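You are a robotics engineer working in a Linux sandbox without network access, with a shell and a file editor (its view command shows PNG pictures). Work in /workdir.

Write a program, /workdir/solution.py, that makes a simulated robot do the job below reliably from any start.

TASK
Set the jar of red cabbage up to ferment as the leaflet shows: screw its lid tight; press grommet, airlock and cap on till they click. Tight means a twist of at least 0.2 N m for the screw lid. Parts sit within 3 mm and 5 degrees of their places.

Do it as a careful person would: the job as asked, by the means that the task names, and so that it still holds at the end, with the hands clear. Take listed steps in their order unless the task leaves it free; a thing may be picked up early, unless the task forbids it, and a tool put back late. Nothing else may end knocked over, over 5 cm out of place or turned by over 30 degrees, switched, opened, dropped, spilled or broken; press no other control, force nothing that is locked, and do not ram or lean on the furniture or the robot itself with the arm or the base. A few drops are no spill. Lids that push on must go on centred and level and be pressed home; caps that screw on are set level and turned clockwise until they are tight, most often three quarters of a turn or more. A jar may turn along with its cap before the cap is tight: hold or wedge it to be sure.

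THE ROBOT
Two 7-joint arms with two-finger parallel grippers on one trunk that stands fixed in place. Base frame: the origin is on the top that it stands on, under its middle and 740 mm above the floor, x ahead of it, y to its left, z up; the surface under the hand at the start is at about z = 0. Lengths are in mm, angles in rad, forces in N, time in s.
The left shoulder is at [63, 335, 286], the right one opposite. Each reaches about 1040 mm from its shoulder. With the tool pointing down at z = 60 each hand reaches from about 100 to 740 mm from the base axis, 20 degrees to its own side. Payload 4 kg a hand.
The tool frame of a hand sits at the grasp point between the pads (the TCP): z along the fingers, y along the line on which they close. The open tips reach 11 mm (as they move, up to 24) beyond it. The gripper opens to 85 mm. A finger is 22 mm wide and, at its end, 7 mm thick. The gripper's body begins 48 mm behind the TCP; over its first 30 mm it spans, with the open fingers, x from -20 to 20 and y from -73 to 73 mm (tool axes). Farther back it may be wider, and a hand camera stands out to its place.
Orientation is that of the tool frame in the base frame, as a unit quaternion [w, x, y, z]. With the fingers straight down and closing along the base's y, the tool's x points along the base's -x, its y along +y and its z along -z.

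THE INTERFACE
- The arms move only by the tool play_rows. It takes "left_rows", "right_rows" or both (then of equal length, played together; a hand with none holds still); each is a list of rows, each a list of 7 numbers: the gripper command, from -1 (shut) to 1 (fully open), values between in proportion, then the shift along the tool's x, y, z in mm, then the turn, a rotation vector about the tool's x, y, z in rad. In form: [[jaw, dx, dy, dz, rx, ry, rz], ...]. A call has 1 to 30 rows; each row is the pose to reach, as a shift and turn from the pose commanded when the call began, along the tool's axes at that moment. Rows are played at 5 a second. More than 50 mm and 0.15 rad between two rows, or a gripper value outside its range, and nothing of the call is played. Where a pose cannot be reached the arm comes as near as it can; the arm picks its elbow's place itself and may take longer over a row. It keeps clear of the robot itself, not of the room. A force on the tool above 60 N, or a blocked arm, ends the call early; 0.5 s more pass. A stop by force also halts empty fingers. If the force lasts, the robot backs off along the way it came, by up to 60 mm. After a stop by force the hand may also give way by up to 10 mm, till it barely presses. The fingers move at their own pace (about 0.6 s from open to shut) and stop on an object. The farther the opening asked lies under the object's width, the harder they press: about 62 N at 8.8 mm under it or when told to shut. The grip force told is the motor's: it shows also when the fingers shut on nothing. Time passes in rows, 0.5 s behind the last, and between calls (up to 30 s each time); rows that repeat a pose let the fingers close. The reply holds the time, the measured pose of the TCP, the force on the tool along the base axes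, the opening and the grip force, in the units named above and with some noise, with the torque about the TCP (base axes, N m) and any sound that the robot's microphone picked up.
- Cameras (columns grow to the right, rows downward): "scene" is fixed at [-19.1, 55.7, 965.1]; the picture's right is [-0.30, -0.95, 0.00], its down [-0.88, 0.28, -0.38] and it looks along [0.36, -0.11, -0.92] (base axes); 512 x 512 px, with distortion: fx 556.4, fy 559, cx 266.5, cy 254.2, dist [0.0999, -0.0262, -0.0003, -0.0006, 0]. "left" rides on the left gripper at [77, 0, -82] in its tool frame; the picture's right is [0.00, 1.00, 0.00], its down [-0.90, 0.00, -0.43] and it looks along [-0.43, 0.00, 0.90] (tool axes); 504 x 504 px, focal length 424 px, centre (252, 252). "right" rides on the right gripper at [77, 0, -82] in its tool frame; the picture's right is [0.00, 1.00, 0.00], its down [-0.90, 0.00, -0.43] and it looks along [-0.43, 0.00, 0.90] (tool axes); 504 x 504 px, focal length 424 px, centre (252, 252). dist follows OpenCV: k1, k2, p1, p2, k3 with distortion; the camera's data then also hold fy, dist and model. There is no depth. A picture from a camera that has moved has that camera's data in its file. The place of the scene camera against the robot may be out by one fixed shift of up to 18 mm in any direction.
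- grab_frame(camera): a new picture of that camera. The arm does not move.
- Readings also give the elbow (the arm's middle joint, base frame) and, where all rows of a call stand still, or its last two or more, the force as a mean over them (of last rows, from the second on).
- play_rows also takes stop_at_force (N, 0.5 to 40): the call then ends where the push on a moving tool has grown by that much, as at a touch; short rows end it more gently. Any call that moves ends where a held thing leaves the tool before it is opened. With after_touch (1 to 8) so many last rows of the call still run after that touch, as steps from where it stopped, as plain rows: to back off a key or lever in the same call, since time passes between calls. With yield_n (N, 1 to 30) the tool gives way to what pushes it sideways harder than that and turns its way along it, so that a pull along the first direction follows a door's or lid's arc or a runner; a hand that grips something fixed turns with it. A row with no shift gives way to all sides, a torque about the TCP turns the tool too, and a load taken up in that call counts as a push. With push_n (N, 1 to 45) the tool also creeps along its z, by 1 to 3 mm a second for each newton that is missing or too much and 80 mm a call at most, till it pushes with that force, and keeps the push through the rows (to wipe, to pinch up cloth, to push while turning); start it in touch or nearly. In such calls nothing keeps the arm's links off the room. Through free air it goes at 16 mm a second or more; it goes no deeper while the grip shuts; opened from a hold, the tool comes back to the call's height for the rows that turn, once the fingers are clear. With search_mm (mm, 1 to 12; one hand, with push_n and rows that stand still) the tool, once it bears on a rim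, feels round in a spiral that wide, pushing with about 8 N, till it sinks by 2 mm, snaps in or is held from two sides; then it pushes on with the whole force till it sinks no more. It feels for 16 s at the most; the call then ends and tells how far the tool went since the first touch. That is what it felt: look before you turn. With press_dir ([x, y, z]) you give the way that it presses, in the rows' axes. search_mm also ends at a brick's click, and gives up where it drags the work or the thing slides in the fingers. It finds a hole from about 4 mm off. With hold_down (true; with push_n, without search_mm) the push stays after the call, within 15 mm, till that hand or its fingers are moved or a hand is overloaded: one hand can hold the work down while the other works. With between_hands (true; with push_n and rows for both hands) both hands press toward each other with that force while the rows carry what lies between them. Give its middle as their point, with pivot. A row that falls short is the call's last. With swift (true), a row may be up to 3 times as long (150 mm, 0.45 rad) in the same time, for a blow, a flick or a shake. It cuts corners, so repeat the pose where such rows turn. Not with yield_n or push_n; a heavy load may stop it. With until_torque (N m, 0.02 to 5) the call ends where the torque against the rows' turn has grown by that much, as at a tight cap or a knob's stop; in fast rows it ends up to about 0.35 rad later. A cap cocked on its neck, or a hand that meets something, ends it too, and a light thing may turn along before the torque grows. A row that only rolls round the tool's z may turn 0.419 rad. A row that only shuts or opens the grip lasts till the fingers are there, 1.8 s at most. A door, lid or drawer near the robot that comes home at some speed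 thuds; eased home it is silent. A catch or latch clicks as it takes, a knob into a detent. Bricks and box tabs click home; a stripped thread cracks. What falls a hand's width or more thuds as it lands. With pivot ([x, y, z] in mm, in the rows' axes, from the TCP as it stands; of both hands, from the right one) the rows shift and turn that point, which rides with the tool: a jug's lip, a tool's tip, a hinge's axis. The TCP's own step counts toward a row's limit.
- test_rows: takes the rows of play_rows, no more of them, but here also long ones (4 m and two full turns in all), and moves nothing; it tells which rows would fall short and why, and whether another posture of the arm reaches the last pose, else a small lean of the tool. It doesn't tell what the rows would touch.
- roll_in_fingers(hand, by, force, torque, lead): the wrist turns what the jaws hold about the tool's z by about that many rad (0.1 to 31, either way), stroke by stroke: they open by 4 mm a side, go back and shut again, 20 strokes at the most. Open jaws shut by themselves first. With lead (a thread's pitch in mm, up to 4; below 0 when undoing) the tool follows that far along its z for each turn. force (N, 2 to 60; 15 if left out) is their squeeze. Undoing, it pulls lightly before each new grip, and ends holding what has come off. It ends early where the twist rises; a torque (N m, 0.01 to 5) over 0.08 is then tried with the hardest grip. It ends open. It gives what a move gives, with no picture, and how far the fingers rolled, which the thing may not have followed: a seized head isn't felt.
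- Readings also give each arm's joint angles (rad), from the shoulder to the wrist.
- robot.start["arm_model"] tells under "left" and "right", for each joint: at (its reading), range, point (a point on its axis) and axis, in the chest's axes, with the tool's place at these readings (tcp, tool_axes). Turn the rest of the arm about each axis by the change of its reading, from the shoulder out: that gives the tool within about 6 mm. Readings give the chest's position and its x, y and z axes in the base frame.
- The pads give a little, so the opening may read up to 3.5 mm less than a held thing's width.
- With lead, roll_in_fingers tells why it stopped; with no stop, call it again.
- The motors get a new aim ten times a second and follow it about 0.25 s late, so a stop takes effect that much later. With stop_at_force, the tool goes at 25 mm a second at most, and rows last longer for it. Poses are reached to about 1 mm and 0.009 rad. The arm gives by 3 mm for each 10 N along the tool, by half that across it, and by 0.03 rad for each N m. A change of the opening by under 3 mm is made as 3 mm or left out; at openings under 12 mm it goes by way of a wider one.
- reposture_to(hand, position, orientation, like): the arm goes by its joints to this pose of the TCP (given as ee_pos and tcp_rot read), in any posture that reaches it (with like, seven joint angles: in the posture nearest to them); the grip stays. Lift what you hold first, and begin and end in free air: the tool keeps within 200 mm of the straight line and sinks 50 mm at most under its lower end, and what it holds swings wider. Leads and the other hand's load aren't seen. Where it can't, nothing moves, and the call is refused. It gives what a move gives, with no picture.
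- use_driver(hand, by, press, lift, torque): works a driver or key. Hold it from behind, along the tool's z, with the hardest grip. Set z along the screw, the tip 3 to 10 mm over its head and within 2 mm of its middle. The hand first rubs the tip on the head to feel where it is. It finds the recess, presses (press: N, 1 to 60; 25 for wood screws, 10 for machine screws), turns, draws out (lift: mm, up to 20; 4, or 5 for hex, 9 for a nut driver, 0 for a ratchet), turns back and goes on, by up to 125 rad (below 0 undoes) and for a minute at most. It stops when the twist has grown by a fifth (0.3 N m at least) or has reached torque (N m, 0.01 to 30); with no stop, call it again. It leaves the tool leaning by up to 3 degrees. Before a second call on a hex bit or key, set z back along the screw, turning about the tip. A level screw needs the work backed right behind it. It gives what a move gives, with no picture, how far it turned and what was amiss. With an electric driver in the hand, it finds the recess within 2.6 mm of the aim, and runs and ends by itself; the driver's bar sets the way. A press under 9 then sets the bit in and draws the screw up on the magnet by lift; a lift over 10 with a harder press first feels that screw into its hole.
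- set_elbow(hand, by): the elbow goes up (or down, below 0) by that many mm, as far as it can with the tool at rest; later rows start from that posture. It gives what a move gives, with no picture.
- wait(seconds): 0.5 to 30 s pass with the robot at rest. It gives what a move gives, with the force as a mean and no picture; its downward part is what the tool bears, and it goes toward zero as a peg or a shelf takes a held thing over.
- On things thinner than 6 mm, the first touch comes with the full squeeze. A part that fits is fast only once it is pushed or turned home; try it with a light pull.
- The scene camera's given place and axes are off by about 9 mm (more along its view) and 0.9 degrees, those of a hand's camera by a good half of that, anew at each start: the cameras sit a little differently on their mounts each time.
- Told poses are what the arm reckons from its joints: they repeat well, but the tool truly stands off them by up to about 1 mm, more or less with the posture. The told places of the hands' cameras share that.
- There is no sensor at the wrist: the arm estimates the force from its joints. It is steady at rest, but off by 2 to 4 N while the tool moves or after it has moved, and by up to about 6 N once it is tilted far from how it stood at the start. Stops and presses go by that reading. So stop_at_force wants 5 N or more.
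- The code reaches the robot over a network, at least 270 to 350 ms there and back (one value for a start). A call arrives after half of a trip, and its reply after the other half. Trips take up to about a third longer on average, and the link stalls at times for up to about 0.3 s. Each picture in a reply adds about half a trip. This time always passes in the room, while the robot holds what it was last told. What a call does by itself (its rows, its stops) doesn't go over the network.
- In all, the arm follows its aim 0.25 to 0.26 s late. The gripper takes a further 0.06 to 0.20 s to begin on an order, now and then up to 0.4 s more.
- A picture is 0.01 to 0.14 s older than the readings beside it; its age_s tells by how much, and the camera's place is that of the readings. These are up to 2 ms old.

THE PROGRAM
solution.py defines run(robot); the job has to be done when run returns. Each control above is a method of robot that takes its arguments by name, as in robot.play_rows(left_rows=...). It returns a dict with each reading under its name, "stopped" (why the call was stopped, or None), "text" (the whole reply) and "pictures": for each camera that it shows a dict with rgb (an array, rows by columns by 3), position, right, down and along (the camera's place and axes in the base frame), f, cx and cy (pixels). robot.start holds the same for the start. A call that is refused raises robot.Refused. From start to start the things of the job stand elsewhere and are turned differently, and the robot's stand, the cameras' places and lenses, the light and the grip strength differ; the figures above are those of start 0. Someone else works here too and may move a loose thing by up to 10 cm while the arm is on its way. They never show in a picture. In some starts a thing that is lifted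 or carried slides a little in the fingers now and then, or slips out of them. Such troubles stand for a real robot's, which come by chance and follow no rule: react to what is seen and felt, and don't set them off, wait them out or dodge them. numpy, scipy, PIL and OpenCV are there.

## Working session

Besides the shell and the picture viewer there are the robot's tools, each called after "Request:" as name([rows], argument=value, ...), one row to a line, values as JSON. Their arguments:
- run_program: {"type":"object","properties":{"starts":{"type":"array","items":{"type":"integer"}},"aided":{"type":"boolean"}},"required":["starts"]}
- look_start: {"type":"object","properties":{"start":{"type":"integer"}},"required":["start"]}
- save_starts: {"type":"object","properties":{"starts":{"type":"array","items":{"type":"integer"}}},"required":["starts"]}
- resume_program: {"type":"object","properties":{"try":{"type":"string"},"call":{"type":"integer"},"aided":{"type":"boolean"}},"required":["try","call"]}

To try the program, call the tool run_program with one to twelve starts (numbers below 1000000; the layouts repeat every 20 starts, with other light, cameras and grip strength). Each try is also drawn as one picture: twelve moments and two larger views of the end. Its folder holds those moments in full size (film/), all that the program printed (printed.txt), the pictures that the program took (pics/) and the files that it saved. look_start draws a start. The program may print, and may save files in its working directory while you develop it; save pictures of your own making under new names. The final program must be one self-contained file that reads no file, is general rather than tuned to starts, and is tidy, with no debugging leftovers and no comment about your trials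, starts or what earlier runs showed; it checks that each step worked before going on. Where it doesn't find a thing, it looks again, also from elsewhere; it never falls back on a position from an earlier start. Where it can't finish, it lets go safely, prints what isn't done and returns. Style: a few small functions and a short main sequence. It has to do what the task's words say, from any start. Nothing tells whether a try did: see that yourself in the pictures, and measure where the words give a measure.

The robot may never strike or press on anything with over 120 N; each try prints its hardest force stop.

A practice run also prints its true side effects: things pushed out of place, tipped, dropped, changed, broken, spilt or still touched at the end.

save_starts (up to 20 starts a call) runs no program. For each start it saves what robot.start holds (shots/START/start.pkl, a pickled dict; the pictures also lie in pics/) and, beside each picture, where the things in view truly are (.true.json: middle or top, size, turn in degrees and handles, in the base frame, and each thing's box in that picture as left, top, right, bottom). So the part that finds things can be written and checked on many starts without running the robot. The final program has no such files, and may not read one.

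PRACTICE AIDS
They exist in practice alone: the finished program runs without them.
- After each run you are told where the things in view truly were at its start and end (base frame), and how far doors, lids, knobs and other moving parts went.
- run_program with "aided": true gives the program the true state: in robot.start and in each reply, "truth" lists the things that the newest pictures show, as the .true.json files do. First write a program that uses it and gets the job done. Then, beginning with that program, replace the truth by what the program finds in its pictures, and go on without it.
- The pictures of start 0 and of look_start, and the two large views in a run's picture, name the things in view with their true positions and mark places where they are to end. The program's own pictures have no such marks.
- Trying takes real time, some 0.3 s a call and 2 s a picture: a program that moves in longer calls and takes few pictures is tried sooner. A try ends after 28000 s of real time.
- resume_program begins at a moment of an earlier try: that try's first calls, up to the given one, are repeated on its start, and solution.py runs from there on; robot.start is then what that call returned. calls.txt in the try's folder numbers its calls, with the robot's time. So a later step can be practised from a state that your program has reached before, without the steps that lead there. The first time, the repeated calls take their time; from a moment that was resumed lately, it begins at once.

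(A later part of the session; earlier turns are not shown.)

```bash
cd /workdir && cat src/a_*.py src/b_*.py
```

```text
"""Set a jar of red cabbage up to ferment: grid, weight, ring, lid, grommet, airlock, float, cap.

Lengths are in mm, angles in rad and forces in N. A pose is a 4 x 4 matrix, in the base frame
unless said otherwise. A part's own z is its axis, pointing up as it sits on the jar.
"""
import copy
from dataclasses import dataclass
from itertools import product

import cv2
import numpy as np
from scipy.spatial.transform import Rotation

UP = np.array([0.0, 0.0, 1.0])
YAWS = np.arange(24) * np.pi / 12
inverse = np.linalg.inv
length = np.linalg.norm


class Trouble(Exception):
    """A step did not work out."""


class Missing(Trouble):
    """A thing was not to be seen from anywhere."""


# ---------------------------------------------------------------- geometry

def pose(x=0.0, y=0.0, z=0.0, rx=0.0, ry=0.0, rz=0.0):
    """A shift and a rotation vector as a pose."""
    matrix = np.eye(4)
    matrix[:3, :3] = Rotation.from_rotvec([rx, ry, rz]).as_matrix()
    matrix[:3, 3] = x, y, z
    return matrix


def step_of(matrix):
    """A pose as a shift and a rotation vector."""
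    return np.r_[matrix[:3, 3], Rotation.from_matrix(matrix[:3, :3]).as_rotvec()]


def apply(matrix, points):
    return points @ matrix[:3, :3].T + matrix[:3, 3]


def raised(matrix, by):
    return pose(z=by) @ matrix


def tilt(matrix):
    """Angle between a pose's z and the vertical, up or down."""
    return np.arccos(min(1.0, abs(matrix[2, 2])))


def azimuth(vector):
    return np.arctan2(vector[1], vector[0])


def pointing(place, yaw, lean=0.0):
    """Tool pose: fingers down, camera towards yaw; lean tips the wrist away from the camera's side."""
    return pose(*place, rz=yaw) @ pose(ry=-lean) @ pose(rx=np.pi)


def fingertip(opening):
    """How far the fingertips reach beyond the TCP."""
    return 0.92 * np.sqrt(57.15 ** 2 - (opening / 2 - 4.9) ** 2) - 28.6


class Solid:
    """A box about a pose's origin, or with two half sizes a cylinder about its z."""

    def __init__(self, where, *half):
        self.into, self.half = inverse(where), np.array(half, float)

    def distance(self, points):
        """Signed distance of points from the surface."""
        local = np.abs(apply(self.into, points))
        if len(self.half) == 2:
            local = np.stack([np.hypot(local[..., 0], local[..., 1]), local[..., 2]], -1)
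        gap = local - self.half
        return length(np.maximum(gap, 0), axis=-1) + np.minimum(gap.max(-1), 0)

    def blocks(self, points, eye):
        """Whether it lies between each point and the eye."""
        start = apply(self.into, points)
        ray = apply(self.into, eye) - start + 1e-9
        middles, spans = -start / ray, (self.half[[0, -2, -1]] - 0.3) / np.abs(ray)
        if len(self.half) == 2:
            rate = np.sum(ray[..., :2] ** 2, -1, keepdims=True)
            middles[..., :2] = -np.sum((start * ray)[..., :2], -1, keepdims=True) / rate
            room = (self.half[0] - 0.3) ** 2 - np.sum((start + middles * ray)[..., :2] ** 2, -1, keepdims=True)
            spans[..., :2] = np.sqrt(np.maximum(room, 0) / rate)
        return np.maximum((middles - spans).max(-1), 0) < np.minimum((middles + spans).min(-1), 1)


# ---------------------------------------------------------------- shapes

@dataclass(frozen=True)
class Round:
    """Cylinders (radius, from z, to z) on one axis; one of no height is just a rim."""
    cylinders: tuple
    clear: bool = False
    bulk: tuple = ()
    hollow: float = -1.0

    def solids(self, where):
        return [Solid(where @ pose(z=(low + high) / 2), radius, (high - low) / 2)
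                for radius, low, high in self.bulk or self.cylinders if high > low]

    def outline(self, eye):
        """Points on the edges that face the eye, and the edges' directions."""
        points, tangents = [], []
        for radius, low, high in self.cylinders:
            angles = np.linspace(0, 2 * np.pi, int(16 + 1.5 * radius), endpoint=False)
            out = np.column_stack([np.cos(angles), np.sin(angles), 0 * angles])
            for z, open_face in {low: eye[2] < low, high: eye[2] > high}.items():
                seen = out[(out @ eye > radius) | open_face | self.clear]
                points.append(radius * seen + z * UP)
                tangents.append(np.cross(UP, seen))
            if length(eye[:2]) > radius:
                heights = np.arange(low + 2, high - 1, 2.5)[:, None] * UP
                for angle in azimuth(eye) + np.array([-1, 1]) * np.arccos(radius / length(eye[:2])):
                    points.append(heights + radius * np.array([np.cos(angle), np.sin(angle), 0]))
                    tangents.append(0 * heights + UP)
        return np.vstack(points), np.vstack(tangents)


class Hoop(Round):
    """A thin ring, whose outline runs on both sides of its wall."""

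    def outline(self, eye):
        (radius, low, high), = self.cylinders
        angles = np.linspace(0, 2 * np.pi, 90, endpoint=False)
        out = np.column_stack([np.cos(angles), np.sin(angles), 0 * angles])
        core, tangents = (radius + self.hollow) / 2 * out + (low + high) / 2 * UP, np.cross(UP, out)
        across = np.cross(tangents, eye - core)
        across /= length(across, axis=1, keepdims=True)
        halves = [np.sum(across * out, 1) * (radius - self.hollow) / 2, across[:, 2] * (high - low) / 2]
        across *= length(halves, 1.5, axis=0)[:, None]
        return np.vstack([core + across, core - across]), np.vstack([tangents, tangents])


@dataclass(frozen=True)
class Edged:
    """Straight edges, each given by its two ends, and boxes (middle, turn, half sizes)."""
    edges: list
    boxes: tuple = ()
    clear: bool = False
    hollow: float = -1.0

    def solids(self, where):
        return [Solid(where @ pose(*middle, *turned), *half) for middle, turned, half in self.boxes]

    def outline(self, eye):
        starts, ends = np.array(self.edges, float).transpose(1, 0, 2)
        shares = np.linspace(0.1, 0.9, 16)[:, None, None]
        tangents = (ends - starts) / length(ends - starts, axis=1, keepdims=True)
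        return (starts + shares * (ends - starts)).reshape(-1, 3), np.tile(tangents, (16, 1))


def rectangle(near, far, half_width):
    """The four edges of a rectangle from a near (x, z) to a far one."""
    corners = [(x, side * half_width, z) for (x, z), side in ((near, -1), (near, 1), (far, 1), (far, -1))]
    return list(zip(corners, corners[1:] + corners[:1]))


PADS = Edged([tuple((x, side * y, z) for x, y, z in edge) for side in (-1, 1) for edge in (
    ((-10.8, 42.6, 7.5), (-10.8, 42.6, -21.7)), ((-7.8, 42.6, 10.5), (7.8, 42.6, 10.5)),
    ((10.8, 44.2, 8.5), (10.8, 44.2, -26.7)), ((10.8, 49.35, 8.5), (10.8, 49.35, -26.7)),
    ((10.8, 44.2, 7.55), (10.8, 49.35, 7.55)), ((10.8, 44.2, -26.7), (10.8, 49.35, -26.7)))])


def finger_solids(tool, opening):
    tip = fingertip(opening)
    return [Solid(tool @ pose(0, side * (opening / 2 + thick / 2), tip - behind), wide, thick / 2, long)
            for side in (-1, 1)
            for wide, thick, behind, long in ((11.5, 8, 18.5, 19), (8, 15, 30, 18), (12, 26, 55, 20))]


# ---------------------------------------------------------------- vision

def edge_field(image):
    """At each pixel, cos and sin of twice the edge's direction, scaled to about 1 on a clean edge."""
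    dx, dy = (np.atleast_3d(cv2.Sobel(image, cv2.CV_32F, *order, scale=0.125)) for order in ((1, 0), (0, 1)))
    xx, yy, xy = (dx * dx).sum(2), (dy * dy).sum(2), (dx * dy).sum(2)
    around = cv2.GaussianBlur(xx + yy, (0, 0), 2.0)
    return np.dstack([xx - yy, 2 * xy]) / (2 * around + 1.5e-3)[..., None]


class View:
    """A picture of a hand's camera, with the place it was taken from."""

    def __init__(self, arm, picture):
        self.arm, self.fingers = arm, finger_solids(arm.pose, arm.width)
        self.told = np.eye(4)
        self.told[:3] = np.column_stack([picture[key] for key in ("right", "down", "along", "position")])
        self.told_mount = inverse(arm.pose) @ self.told
        self.focal, self.centre = picture["f"], np.array([picture["cx"], picture["cy"]])
        self.shades = cv2.GaussianBlur(np.log(np.float32(picture["rgb"]) + 16), (0, 0), 0.7)
        self.edges = edge_field(self.shades)

    @property
    def tool(self):
        return self.told @ inverse(self.arm.told_mount)

    @property
    def camera(self):
        return self.tool @ self.arm.mount

    def moved_to(self, tool):
        """The same camera and fingers at another pose of the tool, to tell what they would see."""
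        view = copy.copy(self)
        view.told, view.fingers = tool @ self.arm.told_mount, finger_solids(tool, self.arm.width)
        return view

    def project(self, points):
        local = apply(inverse(self.camera), points)
        return self.centre + self.focal * local[..., :2] / np.maximum(local[..., 2:], 1.0)

    def sees(self, points, solids):
        """Which points are in the picture and behind neither a finger nor a solid."""
        pixels, eye = self.project(points), self.camera[:3, 3]
        seen = np.all((pixels > 3) & (pixels < np.array(self.shades.shape[1::-1]) - 4), axis=-1)
        for solid in (self.fingers + solids) * bool(seen.any()):
            seen[seen] = ~solid.blocks(points[seen], eye)
        return seen

    def tints(self, colour, points, solids):
        """A measure of colour at those of the points that are seen."""
        columns, rows = np.int32(self.project(points[self.sees(points, solids)]) + 0.5).T
        return colour(self.shades)[rows, columns]


def moved(frame, step):
    """The motion that a shift along a frame's axes and a turn round them make."""
    return frame @ pose(*step) @ inverse(frame)


def trace(shape, where, frame, view, hiders):
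    """A shape's visible outline in a view: pixels, edge directions and how the pixels follow a frame's moves."""
    points, tangents = shape.outline(apply(inverse(where), view.camera[:3, 3]))
    seen = view.sees(apply(where, points), hiders + ([] if shape.clear else shape.solids(where)))
    points, tangents = apply(where, points[seen]), tangents[seen] @ where[:3, :3].T
    pixels = view.project(points)
    along = view.project(points + 0.1 * tangents) - pixels
    angle = 2 * np.arctan2(along[:, 0], -along[:, 1])
    slopes = [view.project(apply(moved(frame, nudge), points)) - pixels for nudge in 1e-4 * np.eye(6)]
    return pixels, np.column_stack([np.cos(angle), np.sin(angle)]), np.array(slopes) * 1e4


def align(sightings, spread, rounds):
    """The step, within about spread, that lays outlines best on edges, and the share of them borne out.

    A sighting is a shape, its pose, the frame along and round whose axes it moves, a view and what may hide it.
    """
    dice, spread = np.random.default_rng(0), np.array(spread, float)
    mean, scatter = np.zeros(6), np.diag(spread)
    for count in range(rounds):
        if count % 3 == 0:
            origin, traces = mean, [(view, *trace(shape, moved(frame, mean) @ where, frame, view, hiders))
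                                    for shape, where, frame, view, hiders in sightings]
        total = sum(len(pixels) for _, pixels, _, _ in traces)
        if total < 20:
            return np.zeros(6), 0.0
        offsets = dice.normal(size=(1500 if count < 2 else 300, 6)) @ scatter
        scores = np.zeros(len(offsets))
        for view, pixels, directions, slopes in traces:
            if len(pixels):
                moves = np.tensordot(offsets, slopes, 1)
                blur = float(np.clip(0.15 * moves.std(), 0.01, 3.0))
                spots = np.float32(pixels + moves + np.tensordot(mean - origin, slopes, 1))
                found = cv2.remap(cv2.GaussianBlur(view.edges, (0, 0), blur), spots, None, cv2.INTER_LINEAR)
                scores += np.einsum("kni,ni->k", found, directions) * np.hypot(1, blur) / (total + 12 * len(traces))
        stray = np.sum(((mean + offsets) / (spread + 1e-9)) ** 2, axis=1)
        best = offsets[np.argsort(0.002 * stray - scores)[:20]]
        mean = mean + best.mean(0)
        scatter = np.linalg.qr(np.vstack([(best - best.mean(0)) / np.sqrt(20), 0.3 * scatter]))[1]
    return mean, float(scores.max())


def fit(shape, where, frame, spread, views, hiders, rounds=12):
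    """Move a shape along and round a frame's axes till its outline lies on edges; gives its pose and score."""
    step, score = align([(shape, where, frame, view, hiders) for view in views], spread, rounds)
    return moved(frame, step) @ where, score


def calibrate(arm, views):
    """Find where the camera really sits on the hand, from the open fingers' pads in its pictures."""
    arm.mount = arm.told_mount = views[0].told_mount @ pose(
        *np.mean([step_of(inverse(views[0].told_mount) @ view.told_mount) for view in views], 0))
    still = copy.copy(views[0])
    still.edges, still.fingers = np.median([view.edges for view in views], 0), []
    pads, score = fit(PADS, still.tool, still.tool, (4, 4, 6, 0.005, 0.005, 0.005), [still], [], rounds=21)
    arm.mount = inverse(pads) @ still.camera
    return score


MAP_STEP = 3.0


def lattice(x_from, x_to, y_to):
    x, y = np.meshgrid(np.arange(x_from, x_to, MAP_STEP), np.arange(-y_to, y_to, MAP_STEP))
    return np.dstack([x, y, 0 * x])


MAP = lattice(-60, 600, 504)


def level_map(views, colour, height, hiders):
    """A measure of colour drawn on a level plane and averaged over the views, and where it is known."""
    total, count = np.zeros((2, *MAP.shape[:2]), np.float32)
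    for view in views:
        seen = view.sees(MAP[::2, ::2] + height * UP, hiders).repeat(2, 0).repeat(2, 1)
        pixels = np.float32(view.project(MAP + height * UP))
        total += seen * cv2.remap(colour(view.shades), pixels, None, cv2.INTER_LINEAR, None, cv2.BORDER_REPLICATE)
        count += seen
    return total / np.maximum(count, 1), np.float32(count > 0)


def zone_mean(layer, known, zone):
    """At each cell of a map, its mean over a zone round that cell; NaN where too little of the zone is known."""
    shown, total = (cv2.filter2D(values, -1, np.float32(zone / zone.sum()), borderType=cv2.BORDER_CONSTANT)
                    for values in (known, layer))
    return np.where(shown > 0.5, total / np.maximum(shown, 0.5), np.nan)


def likely_poses(thing, attitudes, views, hiders):
    """Poses at which the thing's plan stands out best in its colour from an even ground, each with the contrast."""
    height = apply(attitudes[0], (thing.face - 0.5) * UP)[2]
    colour, known = level_map(views, thing.colour, height, hiders)
    patch, contrasts = lattice(-228, 229, 228) + height * UP, []
    for attitude in attitudes:
        away = thing.shape.solids(attitude)[0].distance(patch)
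        away = np.maximum(away, thing.shape.hollow - length(patch[..., :2], axis=-1))
        ground, squares = (zone_mean(layer, known, (away > 3) & (away < 12)) for layer in (colour, colour ** 2))
        unevenness = 0.7 * np.sqrt(np.abs(squares - ground ** 2)) * isinstance(thing.shape, Round)
        contrasts.append(np.nan_to_num(zone_mean(colour, known, away < 0.5) - ground - unevenness, nan=-1.0))
    contrast, poses = np.max(contrasts, 0), []
    floor = contrast.max() / 2.5
    while len(poses) < 6 and contrast.max() > floor:
        cell = np.unravel_index(contrast.argmax(), contrast.shape)
        poses.append((pose(*MAP[cell]) @ attitudes[np.argmax([layer[cell] for layer in contrasts])], contrast[cell]))
        contrast[length(MAP - MAP[cell], axis=-1) < 35] = -1
    return poses
```

```bash
cd /workdir && cat src/c_*.py src/d_*.py src/e_*.py
```

```text
# ---------------------------------------------------------------- the things

def tinted(red, blue, within):
    """Likeness to a hue, given as the logs of red and of blue over green."""
    return lambda shades: np.maximum(0, 1 - np.hypot(shades[..., 0] - shades[..., 1] - red,
                                                     shades[..., 2] - shades[..., 1] - blue) / within)


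def standing_out(level, by):
    """How far a level from 0 to 255 lies over its surroundings, as a share of by."""
    level = np.uint8(np.clip(level, 0, 255))
    return np.clip((np.float32(level) - cv2.medianBlur(level, 121)) / by, 0, 1)


def white(shades):
    return standing_out(45 * shades.min(2), 12)


def milky(shades):
    return (white(shades) + standing_out(128 + 200 * (shades[..., 2] - shades[..., 1]), 30)) / 2


def black(shades):
    return tinted(0.03, -0.03, 0.35)(shades) * np.clip((4.9 - shades.max(2)) / 0.8, 0, 1)


def not_green(shades):
    return 4 * np.clip(shades[..., 0] - shades[..., 1], -0.25, 0.08)


def turned(attitude, yaws=YAWS):
    return [pose(rz=yaw) @ attitude for yaw in yaws]


@dataclass(frozen=True, eq=False)
class Thing:
    name: str
    shape: object
    colour: object
    face: float                 # height, in its own frame, at which it is widest
    attitudes: tuple            # lists of the ways it may lie
    seat: float = 0.0           # its height over the table once home
    tips: tuple = ()            # angles at which it may come to rest after a fall
    mark: Round = None          # a detail that tells its ends apart


@dataclass(frozen=True, eq=False, kw_only=True)
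class Part(Thing):
    width: float                # where it is gripped
    squeeze: float              # how far under that width the fingers are asked
    pinches: tuple              # points (y, z) at which to grip it, the best first
    base: Thing                 # what it is centred on
    leans: tuple = (0.0, -0.25, 0.25)
    spare: tuple = None         # y, z and width of a grip that only serves to hand it over
    proud: float = 0.0          # how much higher it may rest before it is brought home
    drop: float = 0.0           # how far it may fall when let go
    snug: bool = False          # whether it may have to be felt into place
    press: float = None         # opening of the fingers that press it home


UPRIGHT = [pose()]
LEAFLET = Thing("leaflet", Edged(rectangle((0, 0), (134, 265), 210),
                                 (((76, 0, 128), (0, 0.468, 0), (10, 210, 148.5)),
                                  ((129, 0, 101), (0, 0.468, 0), (70, 210, 148.5)),
                                  ((100, 0, 10), (0, 0, 0), (100, 213, 12)))),
                not_green, 2, (turned(pose(), np.linspace(-0.3, 0.3, 13)),))
REST = Thing("drying rest", Edged(rectangle((-160, 8), (30, 8), 45) + rectangle((-20, 34), (20, 34), 45), (
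    ((-65, 0, 4), (0, 0, 0), (95, 45, 4)), ((0, 0, 17), (0, 0, 0), (20, 45, 17)),
    ((-111, 22, 8), (0, 0, 0), (46, 4, 8)), ((-111, -22, 8), (0, 0, 0), (46, 4, 8)))),
    tinted(0.33, -0.33, 0.45), 8, (turned(pose()),))
JAR = Thing("jar", Round(((57.7, 86, 86), (55.5, 83.5, 83.5), (39, 106, 106), (36.2, 103, 103),
                          (38.8, 132.5, 132.5), (33.8, 138.7, 138.7), (31.2, 139, 139)), clear=True,
                         bulk=((58, 0, 88), (50, 88, 98), (40, 98, 140))),
            tinted(0.4, 0.2, 0.5), 85, (UPRIGHT,))
JAR_RIM = 140.0
WIDE_LEANS = (0.0, -0.25, 0.25, -0.5, 0.5)
SIDE_LEANS = (1.0, 1.25, 0.8, 1.57, -0.8, -1.0, -1.25, -1.57)
SPARE_LEANS = (np.pi, 1.57, -1.57, 2.85, -2.85, 1.85, -1.85)
GRID = Part("press grid", Round(((28.9, 0, 3.6), (23.9, 3.6, 3.6), (5.9, 3.6, 28.5), (3.6, 31, 31)), hollow=23),
            white, 3.8, (UPRIGHT,), width=12, squeeze=4, pinches=((0, 19),), base=JAR, seat=105)
WEIGHT = Part("weight", Round(((27.9, 1.2, 11.1), (11.9, 11.1, 25), (6.4, 25, 25))),
              tinted(-0.25, 0.3, 0.4), 11, (UPRIGHT,), width=24, squeeze=5, pinches=((0, 20.5),),
              base=JAR, seat=109, snug=True)
RING = Part("sealing ring", Hoop(((38.7, 0, 6.8),), clear=True, hollow=33.8),
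            tinted(0.78, -0.25, 0.45), 6.4, ([pose(z=16)], UPRIGHT), width=5, squeeze=5,
            pinches=((36, 1), (36, 6.5), (36, 8)), base=JAR, seat=134, leans=(0.0,), proud=8, drop=14)
LID = Part("screw lid", Round(((42.1, 0, 24.1), (20, 24.1, 44), (8.3, 44, 44))),
           tinted(-0.43, -0.31, 0.36), 24, (UPRIGHT,), width=40, squeeze=10, pinches=((0, 34),),
           base=RING, seat=120, proud=7,
           tips=(np.pi,), mark=Round(((39, 0, 0),), clear=True), spare=(40.6, 9, 3))
GROMMET = Part("grommet", Round(((12.8, 8, 18), (5.1, 17, 17)), bulk=((12.8, 7, 16.9),)),
               black, 17, ([pose(z=27)],), width=26, squeeze=8, pinches=((0, 15.5),),
               base=LID, seat=157, leans=(0.0, -0.25, 0.25, *SIDE_LEANS), proud=3, snug=True, press=0,
               tips=(0, 0.96, 1.57, np.pi), mark=Round(((8, 0.5, 7),)), spare=(0, -0.5, 16))
CUP = Part("airlock cup", Round(((18, 23.5, 71), (14.8, 71, 71), (17, 21.5, 21.5), (4.4, 1.4, 21))),
           milky, 47, tuple(turned(pose(-47, 0, 18, ry=np.pi / 2), yaws) for yaws in np.split(YAWS, 2)),
           width=36, squeeze=4, pinches=((0, 42), (0, 52), (0, 24)),
           base=LID, seat=154.5, leans=SIDE_LEANS, proud=5, snug=True, press=22,
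           tips=(np.pi,), mark=Round(((4.4, 1.4, 21),)), spare=(0, 8, 9))
FLOAT = Part("float", Round(((10.8, 1, 32.7), (10.1, 34, 34))),
             tinted(0.51, -0.77, 0.42), 30, (UPRIGHT,), width=22, squeeze=4, pinches=((0, 31),),
             base=CUP, seat=187, leans=WIDE_LEANS + SIDE_LEANS, drop=20, tips=(1.57, np.pi),
             mark=Round(((10.9, 29.1, 29.1), (10.9, 30.2, 30.2), (7.9, 0.5, 0.5)), clear=True), spare=(0, 8, 22))
CAP = Part("airlock cap", Round(((21.6, 1, 13.5), (20, 15, 15))),
           tinted(0.17, -0.9, 0.7), 13, (UPRIGHT,), width=43, squeeze=4, pinches=((0, 10),),
           base=CUP, seat=214.5, leans=WIDE_LEANS, proud=5, snug=True, press=12,
           tips=(np.pi,), mark=Round(((18.2, 0, 0),), clear=True), spare=(0, 4, 43))
PARTS = (GRID, WEIGHT, RING, LID, GROMMET, CUP, FLOAT, CAP)

POLE = Solid(pose(-75, 0, 405, ry=-0.25), 20, 310)
ROBOT_SOLIDS = [POLE, Solid(pose(z=42), 54, 43), Solid(pose(-5, 0, 56), 85, 28, 56),
                Solid(pose(60, 330, 170), 52, 170), Solid(pose(60, -330, 170), 52, 170)]


# ---------------------------------------------------------------- the arms

UPPER_ARM, FOREARM, WRIST_TO_TCP = 420.8, 314.4, 309.5
JOINT_LIMITS = np.array([3.05, 2.2, 3.05, 2.53, 3.05, 2.04, 3.05])
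TRAVEL_HEIGHT = 340.0


class Arm:
    """One arm, its gripper and its camera."""

    def __init__(self, robot, side, sounds):
        self.robot, self.side, self.sounds = robot, side, sounds
        self.sign = 1 if side == "left" else -1
        self.shoulder = np.array([60.0, 330.0 * self.sign, 285.8])
        self.opening = 85.0         # as last asked
        self.hold = None            # how it last gripped a part
        self.load = None            # pose of the held part in the tool's frame
        self.source = None          # pose of the tool where it took that part
        self.mount = None           # pose of the camera in the tool's frame
        self.read(robot.start, np.eye(4))

    def read(self, reply, aim):
        """Take in the readings; the aim is the pose that the next rows start from."""
        place, quat, self.force, self.torque, self.width, self.squeeze = (
            np.array(reply[f"{self.side}_{key}"], float) for key in
            ("ee_pos", "tcp_rot", "contact_force", "ft_torque", "gripper_width", "grasp_force"))
        self.pose = pose(*place, *Rotation.from_quat(np.roll(quat, -1)).as_rotvec())
        self.sounds.update(sound for sound in ("snap", "pop") if sound in str(reply.get("heard")))
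        lag = step_of(inverse(aim) @ self.pose)
        self.aim = self.pose if reply.get("stopped") or length(lag[:3]) > 2.5 or length(lag[3:]) > 0.02 else aim

    def holds(self):
        return self.squeeze > 2.5 and self.width > 2

    def posture(self, tool):
        """Joint angles, elbow up, for a pose of the tool, and the least margin to a limit or to the pole."""
        reach = apply(tool, -WRIST_TO_TCP * UP) - self.shoulder
        bend = (reach @ reach - UPPER_ARM ** 2 - FOREARM ** 2) / (2 * UPPER_ARM * FOREARM)
        elbow = np.arccos(np.clip(bend, -1, 1))
        lift = np.arctan2(length(reach[:2]), reach[2]) - np.arctan2(
            FOREARM * np.sin(elbow), UPPER_ARM + FOREARM * np.cos(elbow))
        wrist = pose(ry=-lift - elbow) @ pose(rz=-azimuth(reach)) @ tool
        joints = np.array([-azimuth(reach), lift, 0, elbow, azimuth(wrist[:, 2]), np.arccos(wrist[2, 2]),
                           np.arctan2(-wrist[2, 1], wrist[2, 0])])
        joints[::2] *= self.sign
        forearm = np.linspace(apply(pose(rz=azimuth(reach)) @ pose(ry=lift), UPPER_ARM * UP), reach, 12)
        off_pole = POLE.distance(self.shoulder + forearm).min() / 100 - 0.5
        return joints, min(*(JOINT_LIMITS - np.abs(joints)), elbow - 0.25, joints[5] - 0.25, off_pole)

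    def tool_at(self, joints):
        yaw, lift, _, elbow, twist, bend, roll = joints * self.sign ** np.arange(1, 8)
        return (pose(*self.shoulder, rz=-yaw) @ pose(ry=lift) @ pose(z=UPPER_ARM, ry=elbow)
                @ pose(z=FOREARM, rz=twist) @ pose(ry=bend) @ pose(z=WRIST_TO_TCP, rz=roll + np.pi))

    def above(self, tool):
        """The pose at travelling height over a pose, drawn in where it would be out of reach."""
        high = raised(tool, max(0.0, TRAVEL_HEIGHT - tool[2, 3]))
        reach = apply(high, -WRIST_TO_TCP * UP) - self.shoulder
        high[:2, 3] -= reach[:2] * max(0.0, 1 - np.sqrt(700 ** 2 - reach[2] ** 2) / length(reach[:2]))
        return high

    def outward(self, place, by=0.0):
        """Fingers down at a place, with the camera on the side away from the shoulder and then turned on."""
        return pointing(place, azimuth(place - self.shoulder) + by)

    def play(self, steps, **options):
        """Play rows of a shift and a turn in the tool's axes, at the opening last asked; gives why it stopped."""
        rows = [[self.opening / 42.5 - 1, *map(float, step)] for step in steps]
        reply = self.robot.play_rows(**{f"{self.side}_rows": rows}, **options)
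        self.read(reply, self.aim @ pose(*steps[-1]))
        return reply["stopped"]

    def bear_down(self, force):
        self.play(np.zeros((8, 6)), push_n=force)
        self.aim = self.pose

    def grip(self, opening):
        self.opening = opening
        self.play(np.zeros((4, 6)))

    def glide(self, target, **options):
        """Go straight to a pose through free air, easing in and out."""
        for _ in range(3):
            step = step_of(inverse(self.aim) @ target)
            count = 2 + int(max(length(step[:3]) / 28, length(step[3:]) / 0.08))
            stop = self.play(np.outer(np.r_[1 - np.cos(np.linspace(0, np.pi, count + 1)[1:]), 2] / 2, step), **options)
            if length(self.force) > 25 or stop and "left the tool" not in stop:
                raise Trouble("the hand met something")
            if length((self.aim - target)[:3, 3]) < 0.3:
                return
        raise Trouble("the arm fell short")

    def lower(self, height, slack):
        """Go slowly down to a height or to a touch, twice if that comes more than slack too soon; gives the rest."""
        for _ in range(2):
            step = np.r_[(height - self.aim[2, 3]) * self.aim[2, :3], 0, 0, 0]
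            self.play(np.linspace(0, step, 2 + min(29, int(length(step) / 3)))[1:], stop_at_force=6)
            if self.pose[2, 3] < height + slack:
                break
        return self.pose[2, 3] - height

    def feel_in(self):
        """Feel round on a rim till the load sinks in."""
        self.play(np.zeros((3, 6)), push_n=10, search_mm=4, press_dir=(-self.aim[2, :3]).tolist())
        self.aim = self.pose

    def rise(self, by):
        """Ease off what the hand bears on and go straight up."""
        self.play(np.outer(np.linspace(0.1, 1, 10) ** 2, np.r_[by * self.aim[2, :3], 0, 0, 0]))

    def reach(self, by, **options):
        """Go straight along the fingers."""
        self.play(np.linspace(0, (0, 0, by, 0, 0, 0), 21)[1:], **options)

    def swing(self, target, splits=3):
        """Go up to travelling height and by the joints to a pose there, in halves if that is refused."""
        if self.pose[2, 3] < TRAVEL_HEIGHT - 5:
            self.glide(self.above(self.aim))
        quat = np.roll(Rotation.from_matrix(target[:3, :3]).as_quat(), 1)
        try:
            self.read(self.robot.reposture_to(hand=self.side, position=target[:3, 3].tolist(),
                                              orientation=quat.tolist(), like=self.posture(target)[0].tolist()), target)
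        except self.robot.Refused:
            if not splits:
                raise
            for stop in self.above(self.tool_at((self.posture(self.aim)[0] + self.posture(target)[0]) / 2)), target:
                self.swing(stop, splits - 1)

    def park(self):
        place = np.array([60.0, 640.0 * self.sign, 380.0])
        if length(self.pose[:3, 3] - place) > 10:
            self.swing(self.outward(place))

    def look(self):
        return View(self, self.robot.grab_frame(camera=self.side)["pictures"][self.side])


# ---------------------------------------------------------------- keeping track

SEEN = 0.22                     # least share of a thing's outline that counts as seeing it


def top_of(thing):
    return max(high for _, _, high in thing.shape.cylinders)


def radius_of(thing):
    return thing.shape.cylinders[0][0]


def middle(thing, where):
    """Level axes at a thing's middle."""
    return pose(*apply(where, thing.face * UP))


def sliding(thing, where, by):
    """The spread of a thing that can only slide and turn on its support."""
    turns = isinstance(thing.shape, Edged) or tilt(where) > 0.5
    return by, by, 0, 0, 0, turns * by / (100 if isinstance(thing.shape, Edged) else 40)


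def coloured(thing, where, views, hiders):
    """Whether a part's colour shows just inside its rim."""
    if thing not in PARTS:
        return True
    radius, _, high = thing.shape.cylinders[0]
    points = apply(where, (radius - 2.4) * np.column_stack([np.cos(YAWS), np.sin(YAWS), 0 * YAWS]) + high * UP)
    tints = np.hstack([view.tints(thing.colour, points, hiders) for view in views])
    return tints.sum() > 0.12 * len(tints)


def match(thing, where, by, views, hiders, rounds=12):
    """Slide a thing by some mm till its outline fits; the score counts only if its colour is there too."""
    where, score = fit(thing.shape, where, middle(thing, where), sliding(thing, where, by), views, hiders, rounds)
    return where, score * coloured(thing, where, views, hiders)


def weigh(thing, where, by, views, hiders):
    """Like match, but the thing's mark counts for much, either way, wherever it should show."""
    where, score = match(thing, where, by, views, hiders, 9)
    if thing.mark and score > 0:
        _, shown = fit(thing.mark, where, middle(thing, where), sliding(thing, where, 0.4), views,
                       hiders + thing.shape.solids(where)[:1], 6)
        score += 1.5 * (min(shown, score) - 0.4 * score) * (shown != 0)
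    return where, score


def fallen(thing):
    """Lists of the ways a thing may lie on the table after a fall."""
    for angle in thing.tips:
        tipped = pose(ry=angle) @ pose(z=-thing.face)
        lowest = min(apply(tipped, np.array([radius, 0, z]))[2] for shape in (thing.shape, thing.mark) if shape
                     for radius, *ends in shape.cylinders for z in ends)
        for yaws in np.split(YAWS, 8) if tilt(tipped) > 0.1 else [[0.0]]:
            yield turned(raised(tipped, -lowest), yaws)


def simplest(thing, where, frame, spreads, views, hiders, margin):
    """Fit a thing within a small spread, and within a wide one only if that is better by a margin."""
    small, wide = (fit(thing.shape, where, frame, spread, views, hiders, 15) for spread in spreads)
    return wide if wide[1] > small[1] + margin else small


class Scene:
    """Where everything was last seen."""

    def __init__(self, robot):
        self.sounds = set()         # of parts clicking in or popping out since the last one was pressed home
        self.arms = [Arm(robot, side, self.sounds) for side in ("left", "right")]
        self.refused = robot.Refused
        self.poses = {}
        self.stack = [JAR]
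        self.fast = set()           # parts on the jar that are not to be taken off again
        self.bounds = None          # least and greatest y at which a thing of this job can be
        self.upset = set()          # things that were lost from sight and may have fallen over
        self.misses = []            # things that a close look did not bear out, and where
        self.grips = []             # arms and poses of the tool already tried on the present part

    def solids(self, *but):
        return ROBOT_SOLIDS + [solid for thing, where in self.poses.items() if thing not in but
                               for solid in thing.shape.solids(where)]

    def hiders(self, thing):
        return self.solids(*(self.stack[:self.stack.index(thing)] if thing in self.stack else []), thing)

    def seat(self, part):
        return pose(*self.poses[part.base][:2, 3], part.seat)

    def top(self):
        return max(thing.seat + top_of(thing) for thing in self.stack)

    def over_jar(self, part):
        return part in self.poses and JAR in self.poses and length((self.poses[part] - self.poses[JAR])[:2, 3]) < 15

    def add(self, part):
        """Take a part to be on the jar, until a look says otherwise."""
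        self.poses[part] = self.seat(part)
        self.stack.append(part)

    def put(self, thing, where):
        """Note a thing's pose; what is on the jar moves as one."""
        self.poses[thing] = where
        for other in self.stack * (thing in self.stack):
            self.poses[other] = pose(*where[:2, 3], other.seat)

    def lose(self, thing):
        """Forget where a thing is, so that it is searched for."""
        for lost in self.stack if thing in self.stack else [thing]:
            self.poses.pop(lost, None)
        self.upset.add(thing)

    def doubt(self, thing):
        """Forget where a thing is, and think less of that place from now on."""
        self.misses.append((thing, self.poses[thing]))
        self.lose(thing)

    def refit(self, thing, view, by):
        """Find a thing within some mm of its last place."""
        where, score = match(thing, self.poses[thing], by, [view], self.hiders(thing))
        if score < SEEN:
            self.doubt(thing)
            raise Trouble(f"the {thing.name} is not where it was")
        self.put(thing, where)

    def refine(self, thing, view):
        """Take a closer look into account, if it shows enough of a thing."""
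        where, score = match(thing, self.poses[thing], 1.5, [view], self.hiders(thing))
        if score > 2 * SEEN:
            self.put(thing, where)

    def attitudes(self, thing):
        """Lists of the ways a thing may be standing or lying now."""
        if thing in self.stack:
            return [[pose(z=thing.seat)]]
        return [*thing.attitudes, *(fallen(thing) if thing in self.upset else ())]

    def check_attitude(self, part, view):
        """Make sure from close by which way a part points; its turn round its own axis is kept."""
        now, hiders = self.poses[part], self.hiders(part)
        place = pose(*middle(part, now)[:2, 3])
        ways = [weigh(part, way, 6, [view], hiders) for way in
                [now] + [place @ way for ways in self.attitudes(part) for way in ways[::2]]]
        where, score = max(ways, key=lambda way: way[1] - 0.05 * (way[0][:3, 2] @ now[:3, 2] < 0.95))
        if score > SEEN:
            self.put(part, where @ pose(rz=step_of(inverse(where) @ now)[5]))
            if where[:3, 2] @ now[:3, 2] < 0.95:
                raise Trouble("it lies another way")

    def search(self, thing, views):
        """Look for a thing anywhere on the table; tells whether it was found."""
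        hiders, found = self.hiders(thing), []
        for attitudes in self.attitudes(thing):
            for where, contrast in likely_poses(thing, attitudes, views, hiders):
                where, score = (match if thing in self.stack else weigh)(thing, where, 5, views, hiders)
                misses = sum(other is thing and length((place - where)[:3, 3]) < 20 for other, place in self.misses)
                if score > 0.6 * SEEN and (thing not in self.upset or self.bounds[0] < where[1, 3] < self.bounds[1]):
                    found.append((score * contrast * 0.3 ** misses, where))
        if found:
            _, where = max(found, key=lambda candidate: candidate[0])
            spread = (3, 3, 5, 0.12, 0.12, 0.05) if thing in PARTS and thing not in self.stack else np.zeros(6)
            self.put(thing, simplest(thing, where, middle(thing, where), (sliding(thing, where, 2), spread), views,
                                     hiders, 0.15)[0])
        return bool(found)

    def other(self, arm):
        return self.arms[self.arms[0] is arm]

    def true_up(self, arm, views):
        """Turn a camera about the pads so that its views agree on where the things are."""
        step, _ = align([(thing.shape, where, view.tool, view, self.hiders(thing)) for view in views if view.arm is arm
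                         for thing, where in self.poses.items()], (0, 0, 0, 0.012, 0.012, 0.005), 9)
        arm.mount = inverse(pose(*step)) @ arm.mount

    def search_all(self, views):
        self.search(LEAFLET, views)
        any(self.search(thing, views) for thing in (LID, RING, JAR) if thing in self.stack)
        for thing in (REST, *PARTS):
            if thing not in self.stack:
                self.search(thing, views)

    def survey(self, shift):
        """Look round with the free hands and find the jar and all that is not yet on it."""
        views, untried = [], [arm for arm in self.arms if arm.mount is None]
        for arm in self.arms:
            if arm.load is None:
                self.other(arm).park()
                arm.grip(85)
                for yaw in np.linspace(-2.6, 2.6, 6):
                    arm.swing(arm.outward(np.array([290 - shift, (130 - shift) * arm.sign, TRAVEL_HEIGHT]), yaw))
                    views.append(arm.look())
                if arm in untried:
                    calibrate(arm, views[-6:])
        self.search_all(views)
        if untried:
            for arm in untried:
                self.true_up(arm, views)
            self.search_all(views)
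            sides = [0, *(where[1, 3] for where in self.poses.values())]
            self.bounds = min(sides) - 120, max(sides) + 200

    def find(self, *things):
        """Look round, from other places if need be, till the things are found."""
        for shift in (0, 70, -70, None):
            missing = [thing.name for thing in things if thing not in self.poses]
            if missing and shift is None:
                raise Missing("not found: " + ", ".join(missing))
            if missing:
                self.survey(shift)
```

```bash
cd /workdir && cat src/f_*.py
```

```text
# ---------------------------------------------------------------- choosing how to hold the hand

LOOK_RISE = 90.0
WORST_STRAIN = 10.0
MEETING = (390.0, 0.0, 420.0)   # where one hand holds a part out to the other
STAND_OFF = 100.0


def hand_balls(opening):
    """The hand as balls (x, y, z, radius) in the tool's frame."""
    balls = [(83, 0, -95, 24), (0, 0, -63, 20)] + [(0, 0, z, 46) for z in range(-125, -330, -40)]
    for side in (-1, 1):
        balls += [(55, 28 * side, -150, 22), (0, 25 * side, -63, 20), (0, side * (43 + 0.12 * opening), -63, 20)]
        for behind, radius in ((3.5, 3.5), (12, 3.5), (22, 6.5), (38, 9), (59, 15)):
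            balls += [(x * max(0, 11 - radius), side * (opening / 2 + radius), fingertip(opening) - behind, radius)
                      for x in (-1, 0, 1)]
    return np.array(balls)


def surroundings(scene, arm, *but):
    """What a hand has to keep off: the things, the table, the other arm and the neighbours' places."""
    sides = [where[1, 3] for where in scene.poses.values()]
    return scene.solids(*but) + [
        Solid(pose(z=-50), 2000, 2000, 50), Solid(pose(60, -330 * arm.sign, 400), 68, 400),
        Solid(pose(350, min(sides) - 220, 0), 250, 100, 270), Solid(pose(350, max(sides) + 260, 0), 250, 100, 270),
        Solid(pose(700, 0, 0), 60, 2000, 270)]


def rooms(tool, stops, balls, solids):
    """How near the hand comes to each solid on a way through some places, its attitude kept."""
    way = np.vstack([np.linspace(start, end, 7) for start, end in zip(stops, stops[1:])])
    points = way[:, None] + balls[:, :3] @ tool[:3, :3].T
    return np.array([np.min(solid.distance(points) - balls[:, 3]) for solid in solids])


def strain(arm, tool, balls, solids):
    """How awkward it is to come down to a pose: joints near their limits, little room, a leaning hand."""
    stops = tool, raised(tool, LOOK_RISE), arm.above(tool)
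    margin = min(arm.posture(stop)[1] for stop in stops)
    if margin < 0.04:
        return np.inf
    room = rooms(tool, [stop[:3, 3] for stop in stops], balls, solids)
    return np.sum(np.exp(-room / 10) + 1.5 * np.maximum(0, 1.8 - room)) + 0.05 / margin + 0.5 * tilt(tool)


def approaches(arm, where, hold, opening, solids):
    """The tool's poses round a part's axis that are at hold in the part's frame, each with its strain."""
    balls, tools = hand_balls(opening), [where @ pose(rz=yaw) @ hold for yaw in YAWS]
    return [(cost, tool) for tool in tools if (cost := strain(arm, tool, balls, solids)) < WORST_STRAIN]


def turn_between(one, other):
    return np.arccos(np.clip((np.sum(one[:3, :3] * other[:3, :3]) - 1) / 2, -1, 1))


def nearest(tool, choices):
    """The easiest of some approaches for a tool that comes from a pose, and its cost."""
    return min(((cost + 0.4 * turn_between(tool, other), other) for cost, other in choices),
               key=lambda pair: pair[0], default=(np.inf, None))


@dataclass(frozen=True)
class Hold:
    """A way to grip a part."""
    pose: np.ndarray            # of the tool, in the part's frame
    width: float                # of the part between the fingers
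    opening: float              # of the fingers as they come
    handicap: float
    spare: bool


def holds_on(part):
    """The ways to grip a part, with the fingers wide or only just open enough."""
    grips = [(y, z + 6 * abs(np.sin(lean)), part.width, lean, 1.5 * rank + 0.25 * order, False)
             for rank, (y, z) in enumerate(part.pinches) for order, lean in enumerate(part.leans)]
    grips += [(*part.spare, lean, 8 + 0.2 * order, True) for order, lean in enumerate(SPARE_LEANS) if part.spare]
    return [Hold(pointing((0, y, z), 0, lean) @ pose(z=6 - fingertip(width)), width, width + gap, cost + more, spare)
            for y, z, width, lean, cost, spare in grips for gap, more in ((14, 0), (7, 1.5))]


def settings(scene, arm, part, hold):
    """The approaches with which a tool that is at a pose in a part's frame can set it on the jar."""
    return approaches(arm, scene.seat(part), hold, part.width + 8, surroundings(scene, arm, part, *scene.stack))


def staleness(scene, arm, tool):
    """A handicap for a grip that is like one already tried."""
    return sum(np.exp(-turn_between(tool, other) - length((tool - other)[:3, 3]) / 50)
               for user, other in scene.grips if user is arm)


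def plan_grip(scene, part):
    """The arm, the hold and the tool's pose that suit best both where the part lies and where it is to go."""
    options = []
    for arm, hold in product(scene.arms, holds_on(part)):
        around = surroundings(scene, arm, part, *(scene.stack if scene.over_jar(part) else ()))
        takings = approaches(arm, scene.poses[part], hold.pose, hold.opening, around)
        ways = takings and not hold.spare and settings(scene, arm, part, hold.pose)
        options += [(hold.handicap + cost + staleness(scene, arm, tool) + (0 if hold.spare else nearest(tool, ways)[0]),
                     arm, hold, tool) for cost, tool in takings]
    cost, *choice = min(options, key=lambda option: option[0], default=[np.inf])
    if cost == np.inf:
        scene.doubt(part)
        raise Trouble(f"no room to take the {part.name}")
    return choice


def gap_between(balls, others, where):
    """The least room between two sets of balls, the second of which is at a pose."""
    return np.min(length(balls[:, None, :3] - apply(where, others[:, :3]), axis=-1) - balls[:, 3:] - others[:, 3])


def awkwardness(arm, tool):
    """How awkward it is to come along the fingers to a pose in the air."""
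    margin = min(arm.posture(stop)[1] for stop in (tool, tool @ pose(z=-STAND_OFF)))
    return 0.2 / margin + tool[1, 2] * arm.sign if margin > 0.1 and tool[2, 2] < 0.15 else np.inf


def plan_hand_over(scene, giver, part):
    """The pose at which one hand holds a part out, a hold for the other and its tool's pose in the part's frame."""
    taker, options, own = scene.other(giver), [], hand_balls(giver.width)
    offers = [pose(*MEETING, rz=heading - giver.sign * np.pi / 2) @ pose(ry=np.pi / 2 + dip) @ pose(rz=roll)
              for heading in (-0.6, 0, 0.6) for dip in (0, 0.7, 1.3) for roll in YAWS[::3]]
    offers = [(cost, offer) for offer in offers if (cost := awkwardness(giver, offer)) < np.inf]
    for hold in (hold for hold in holds_on(part) if not hold.spare):
        onward = min((cost for cost, _ in settings(scene, taker, part, hold.pose)), default=np.inf)
        for on_part in turned(hold.pose, YAWS[::3]):
            gap = min(gap_between(own, hand_balls(opening), giver.load @ on_part @ pose(z=-back))
                      for opening, back in ((hold.width, 0), (hold.opening, 0), (hold.opening, 25), (hold.opening, 60)))
            if gap > 1.5 and onward < np.inf:
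                options += [(hold.handicap + onward + 6 / gap + cost + awkwardness(taker, offer @ giver.load @ on_part),
                             offer, hold, on_part) for cost, offer in offers]
    cost, *choice = min(options, key=lambda option: option[0], default=[np.inf])
    if cost == np.inf:
        raise Trouble("no way to hand it over")
    return choice


def vantage(scene, part, tool, view):
    """A pose near one over the jar from which the camera sees past the fingers and the part to what that goes on."""
    if tilt(tool) < 0.55:
        return tool @ pose(-55, 0, -62)
    arm, base, where = view.arm, part.base.shape, scene.poses[part.base]

    def cost(stop):
        shown = len(trace(base, where, where, view.moved_to(stop), part.shape.solids(stop @ arm.load))[0])
        return (strain(arm, stop, hand_balls(part.width), surroundings(scene, arm, part))
                + length((stop - tool)[:3, 3]) / 100 + 2 * turn_between(stop, tool) - min(shown, 160) / 25)

    return min((tool @ pose(ry=-dip * np.sign(tool[2, 0])) @ pose(0, y, z)
                for dip in (0, 0.5) for y in (-90, -60, 60, 90) for z in (0, -50, -100, -150)), key=cost)


def carry(scene, arm, part, target):
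    """Bring a part to a pose of the tool: straight across where the way is free, else by way of travelling height."""
    corner = raised(arm.aim, max(0.0, target[2, 3] - arm.aim[2, 3]))
    balls = np.vstack([hand_balls(part.width), np.r_[apply(arm.load, part.face * UP), 45]])
    way = [raised(target, 15) * share + corner * (1 - share) for share in np.linspace(0, 1, 6)]
    if (turn_between(corner, target) < 0.3 and min(arm.posture(stop)[1] for stop in way) > 0.03 and
            rooms(corner, [corner[:3, 3], target[:3, 3]], balls, surroundings(scene, arm, part)).min() > 10):
        arm.glide(corner)
    else:
        arm.swing(arm.above(target))
    arm.glide(target)
```

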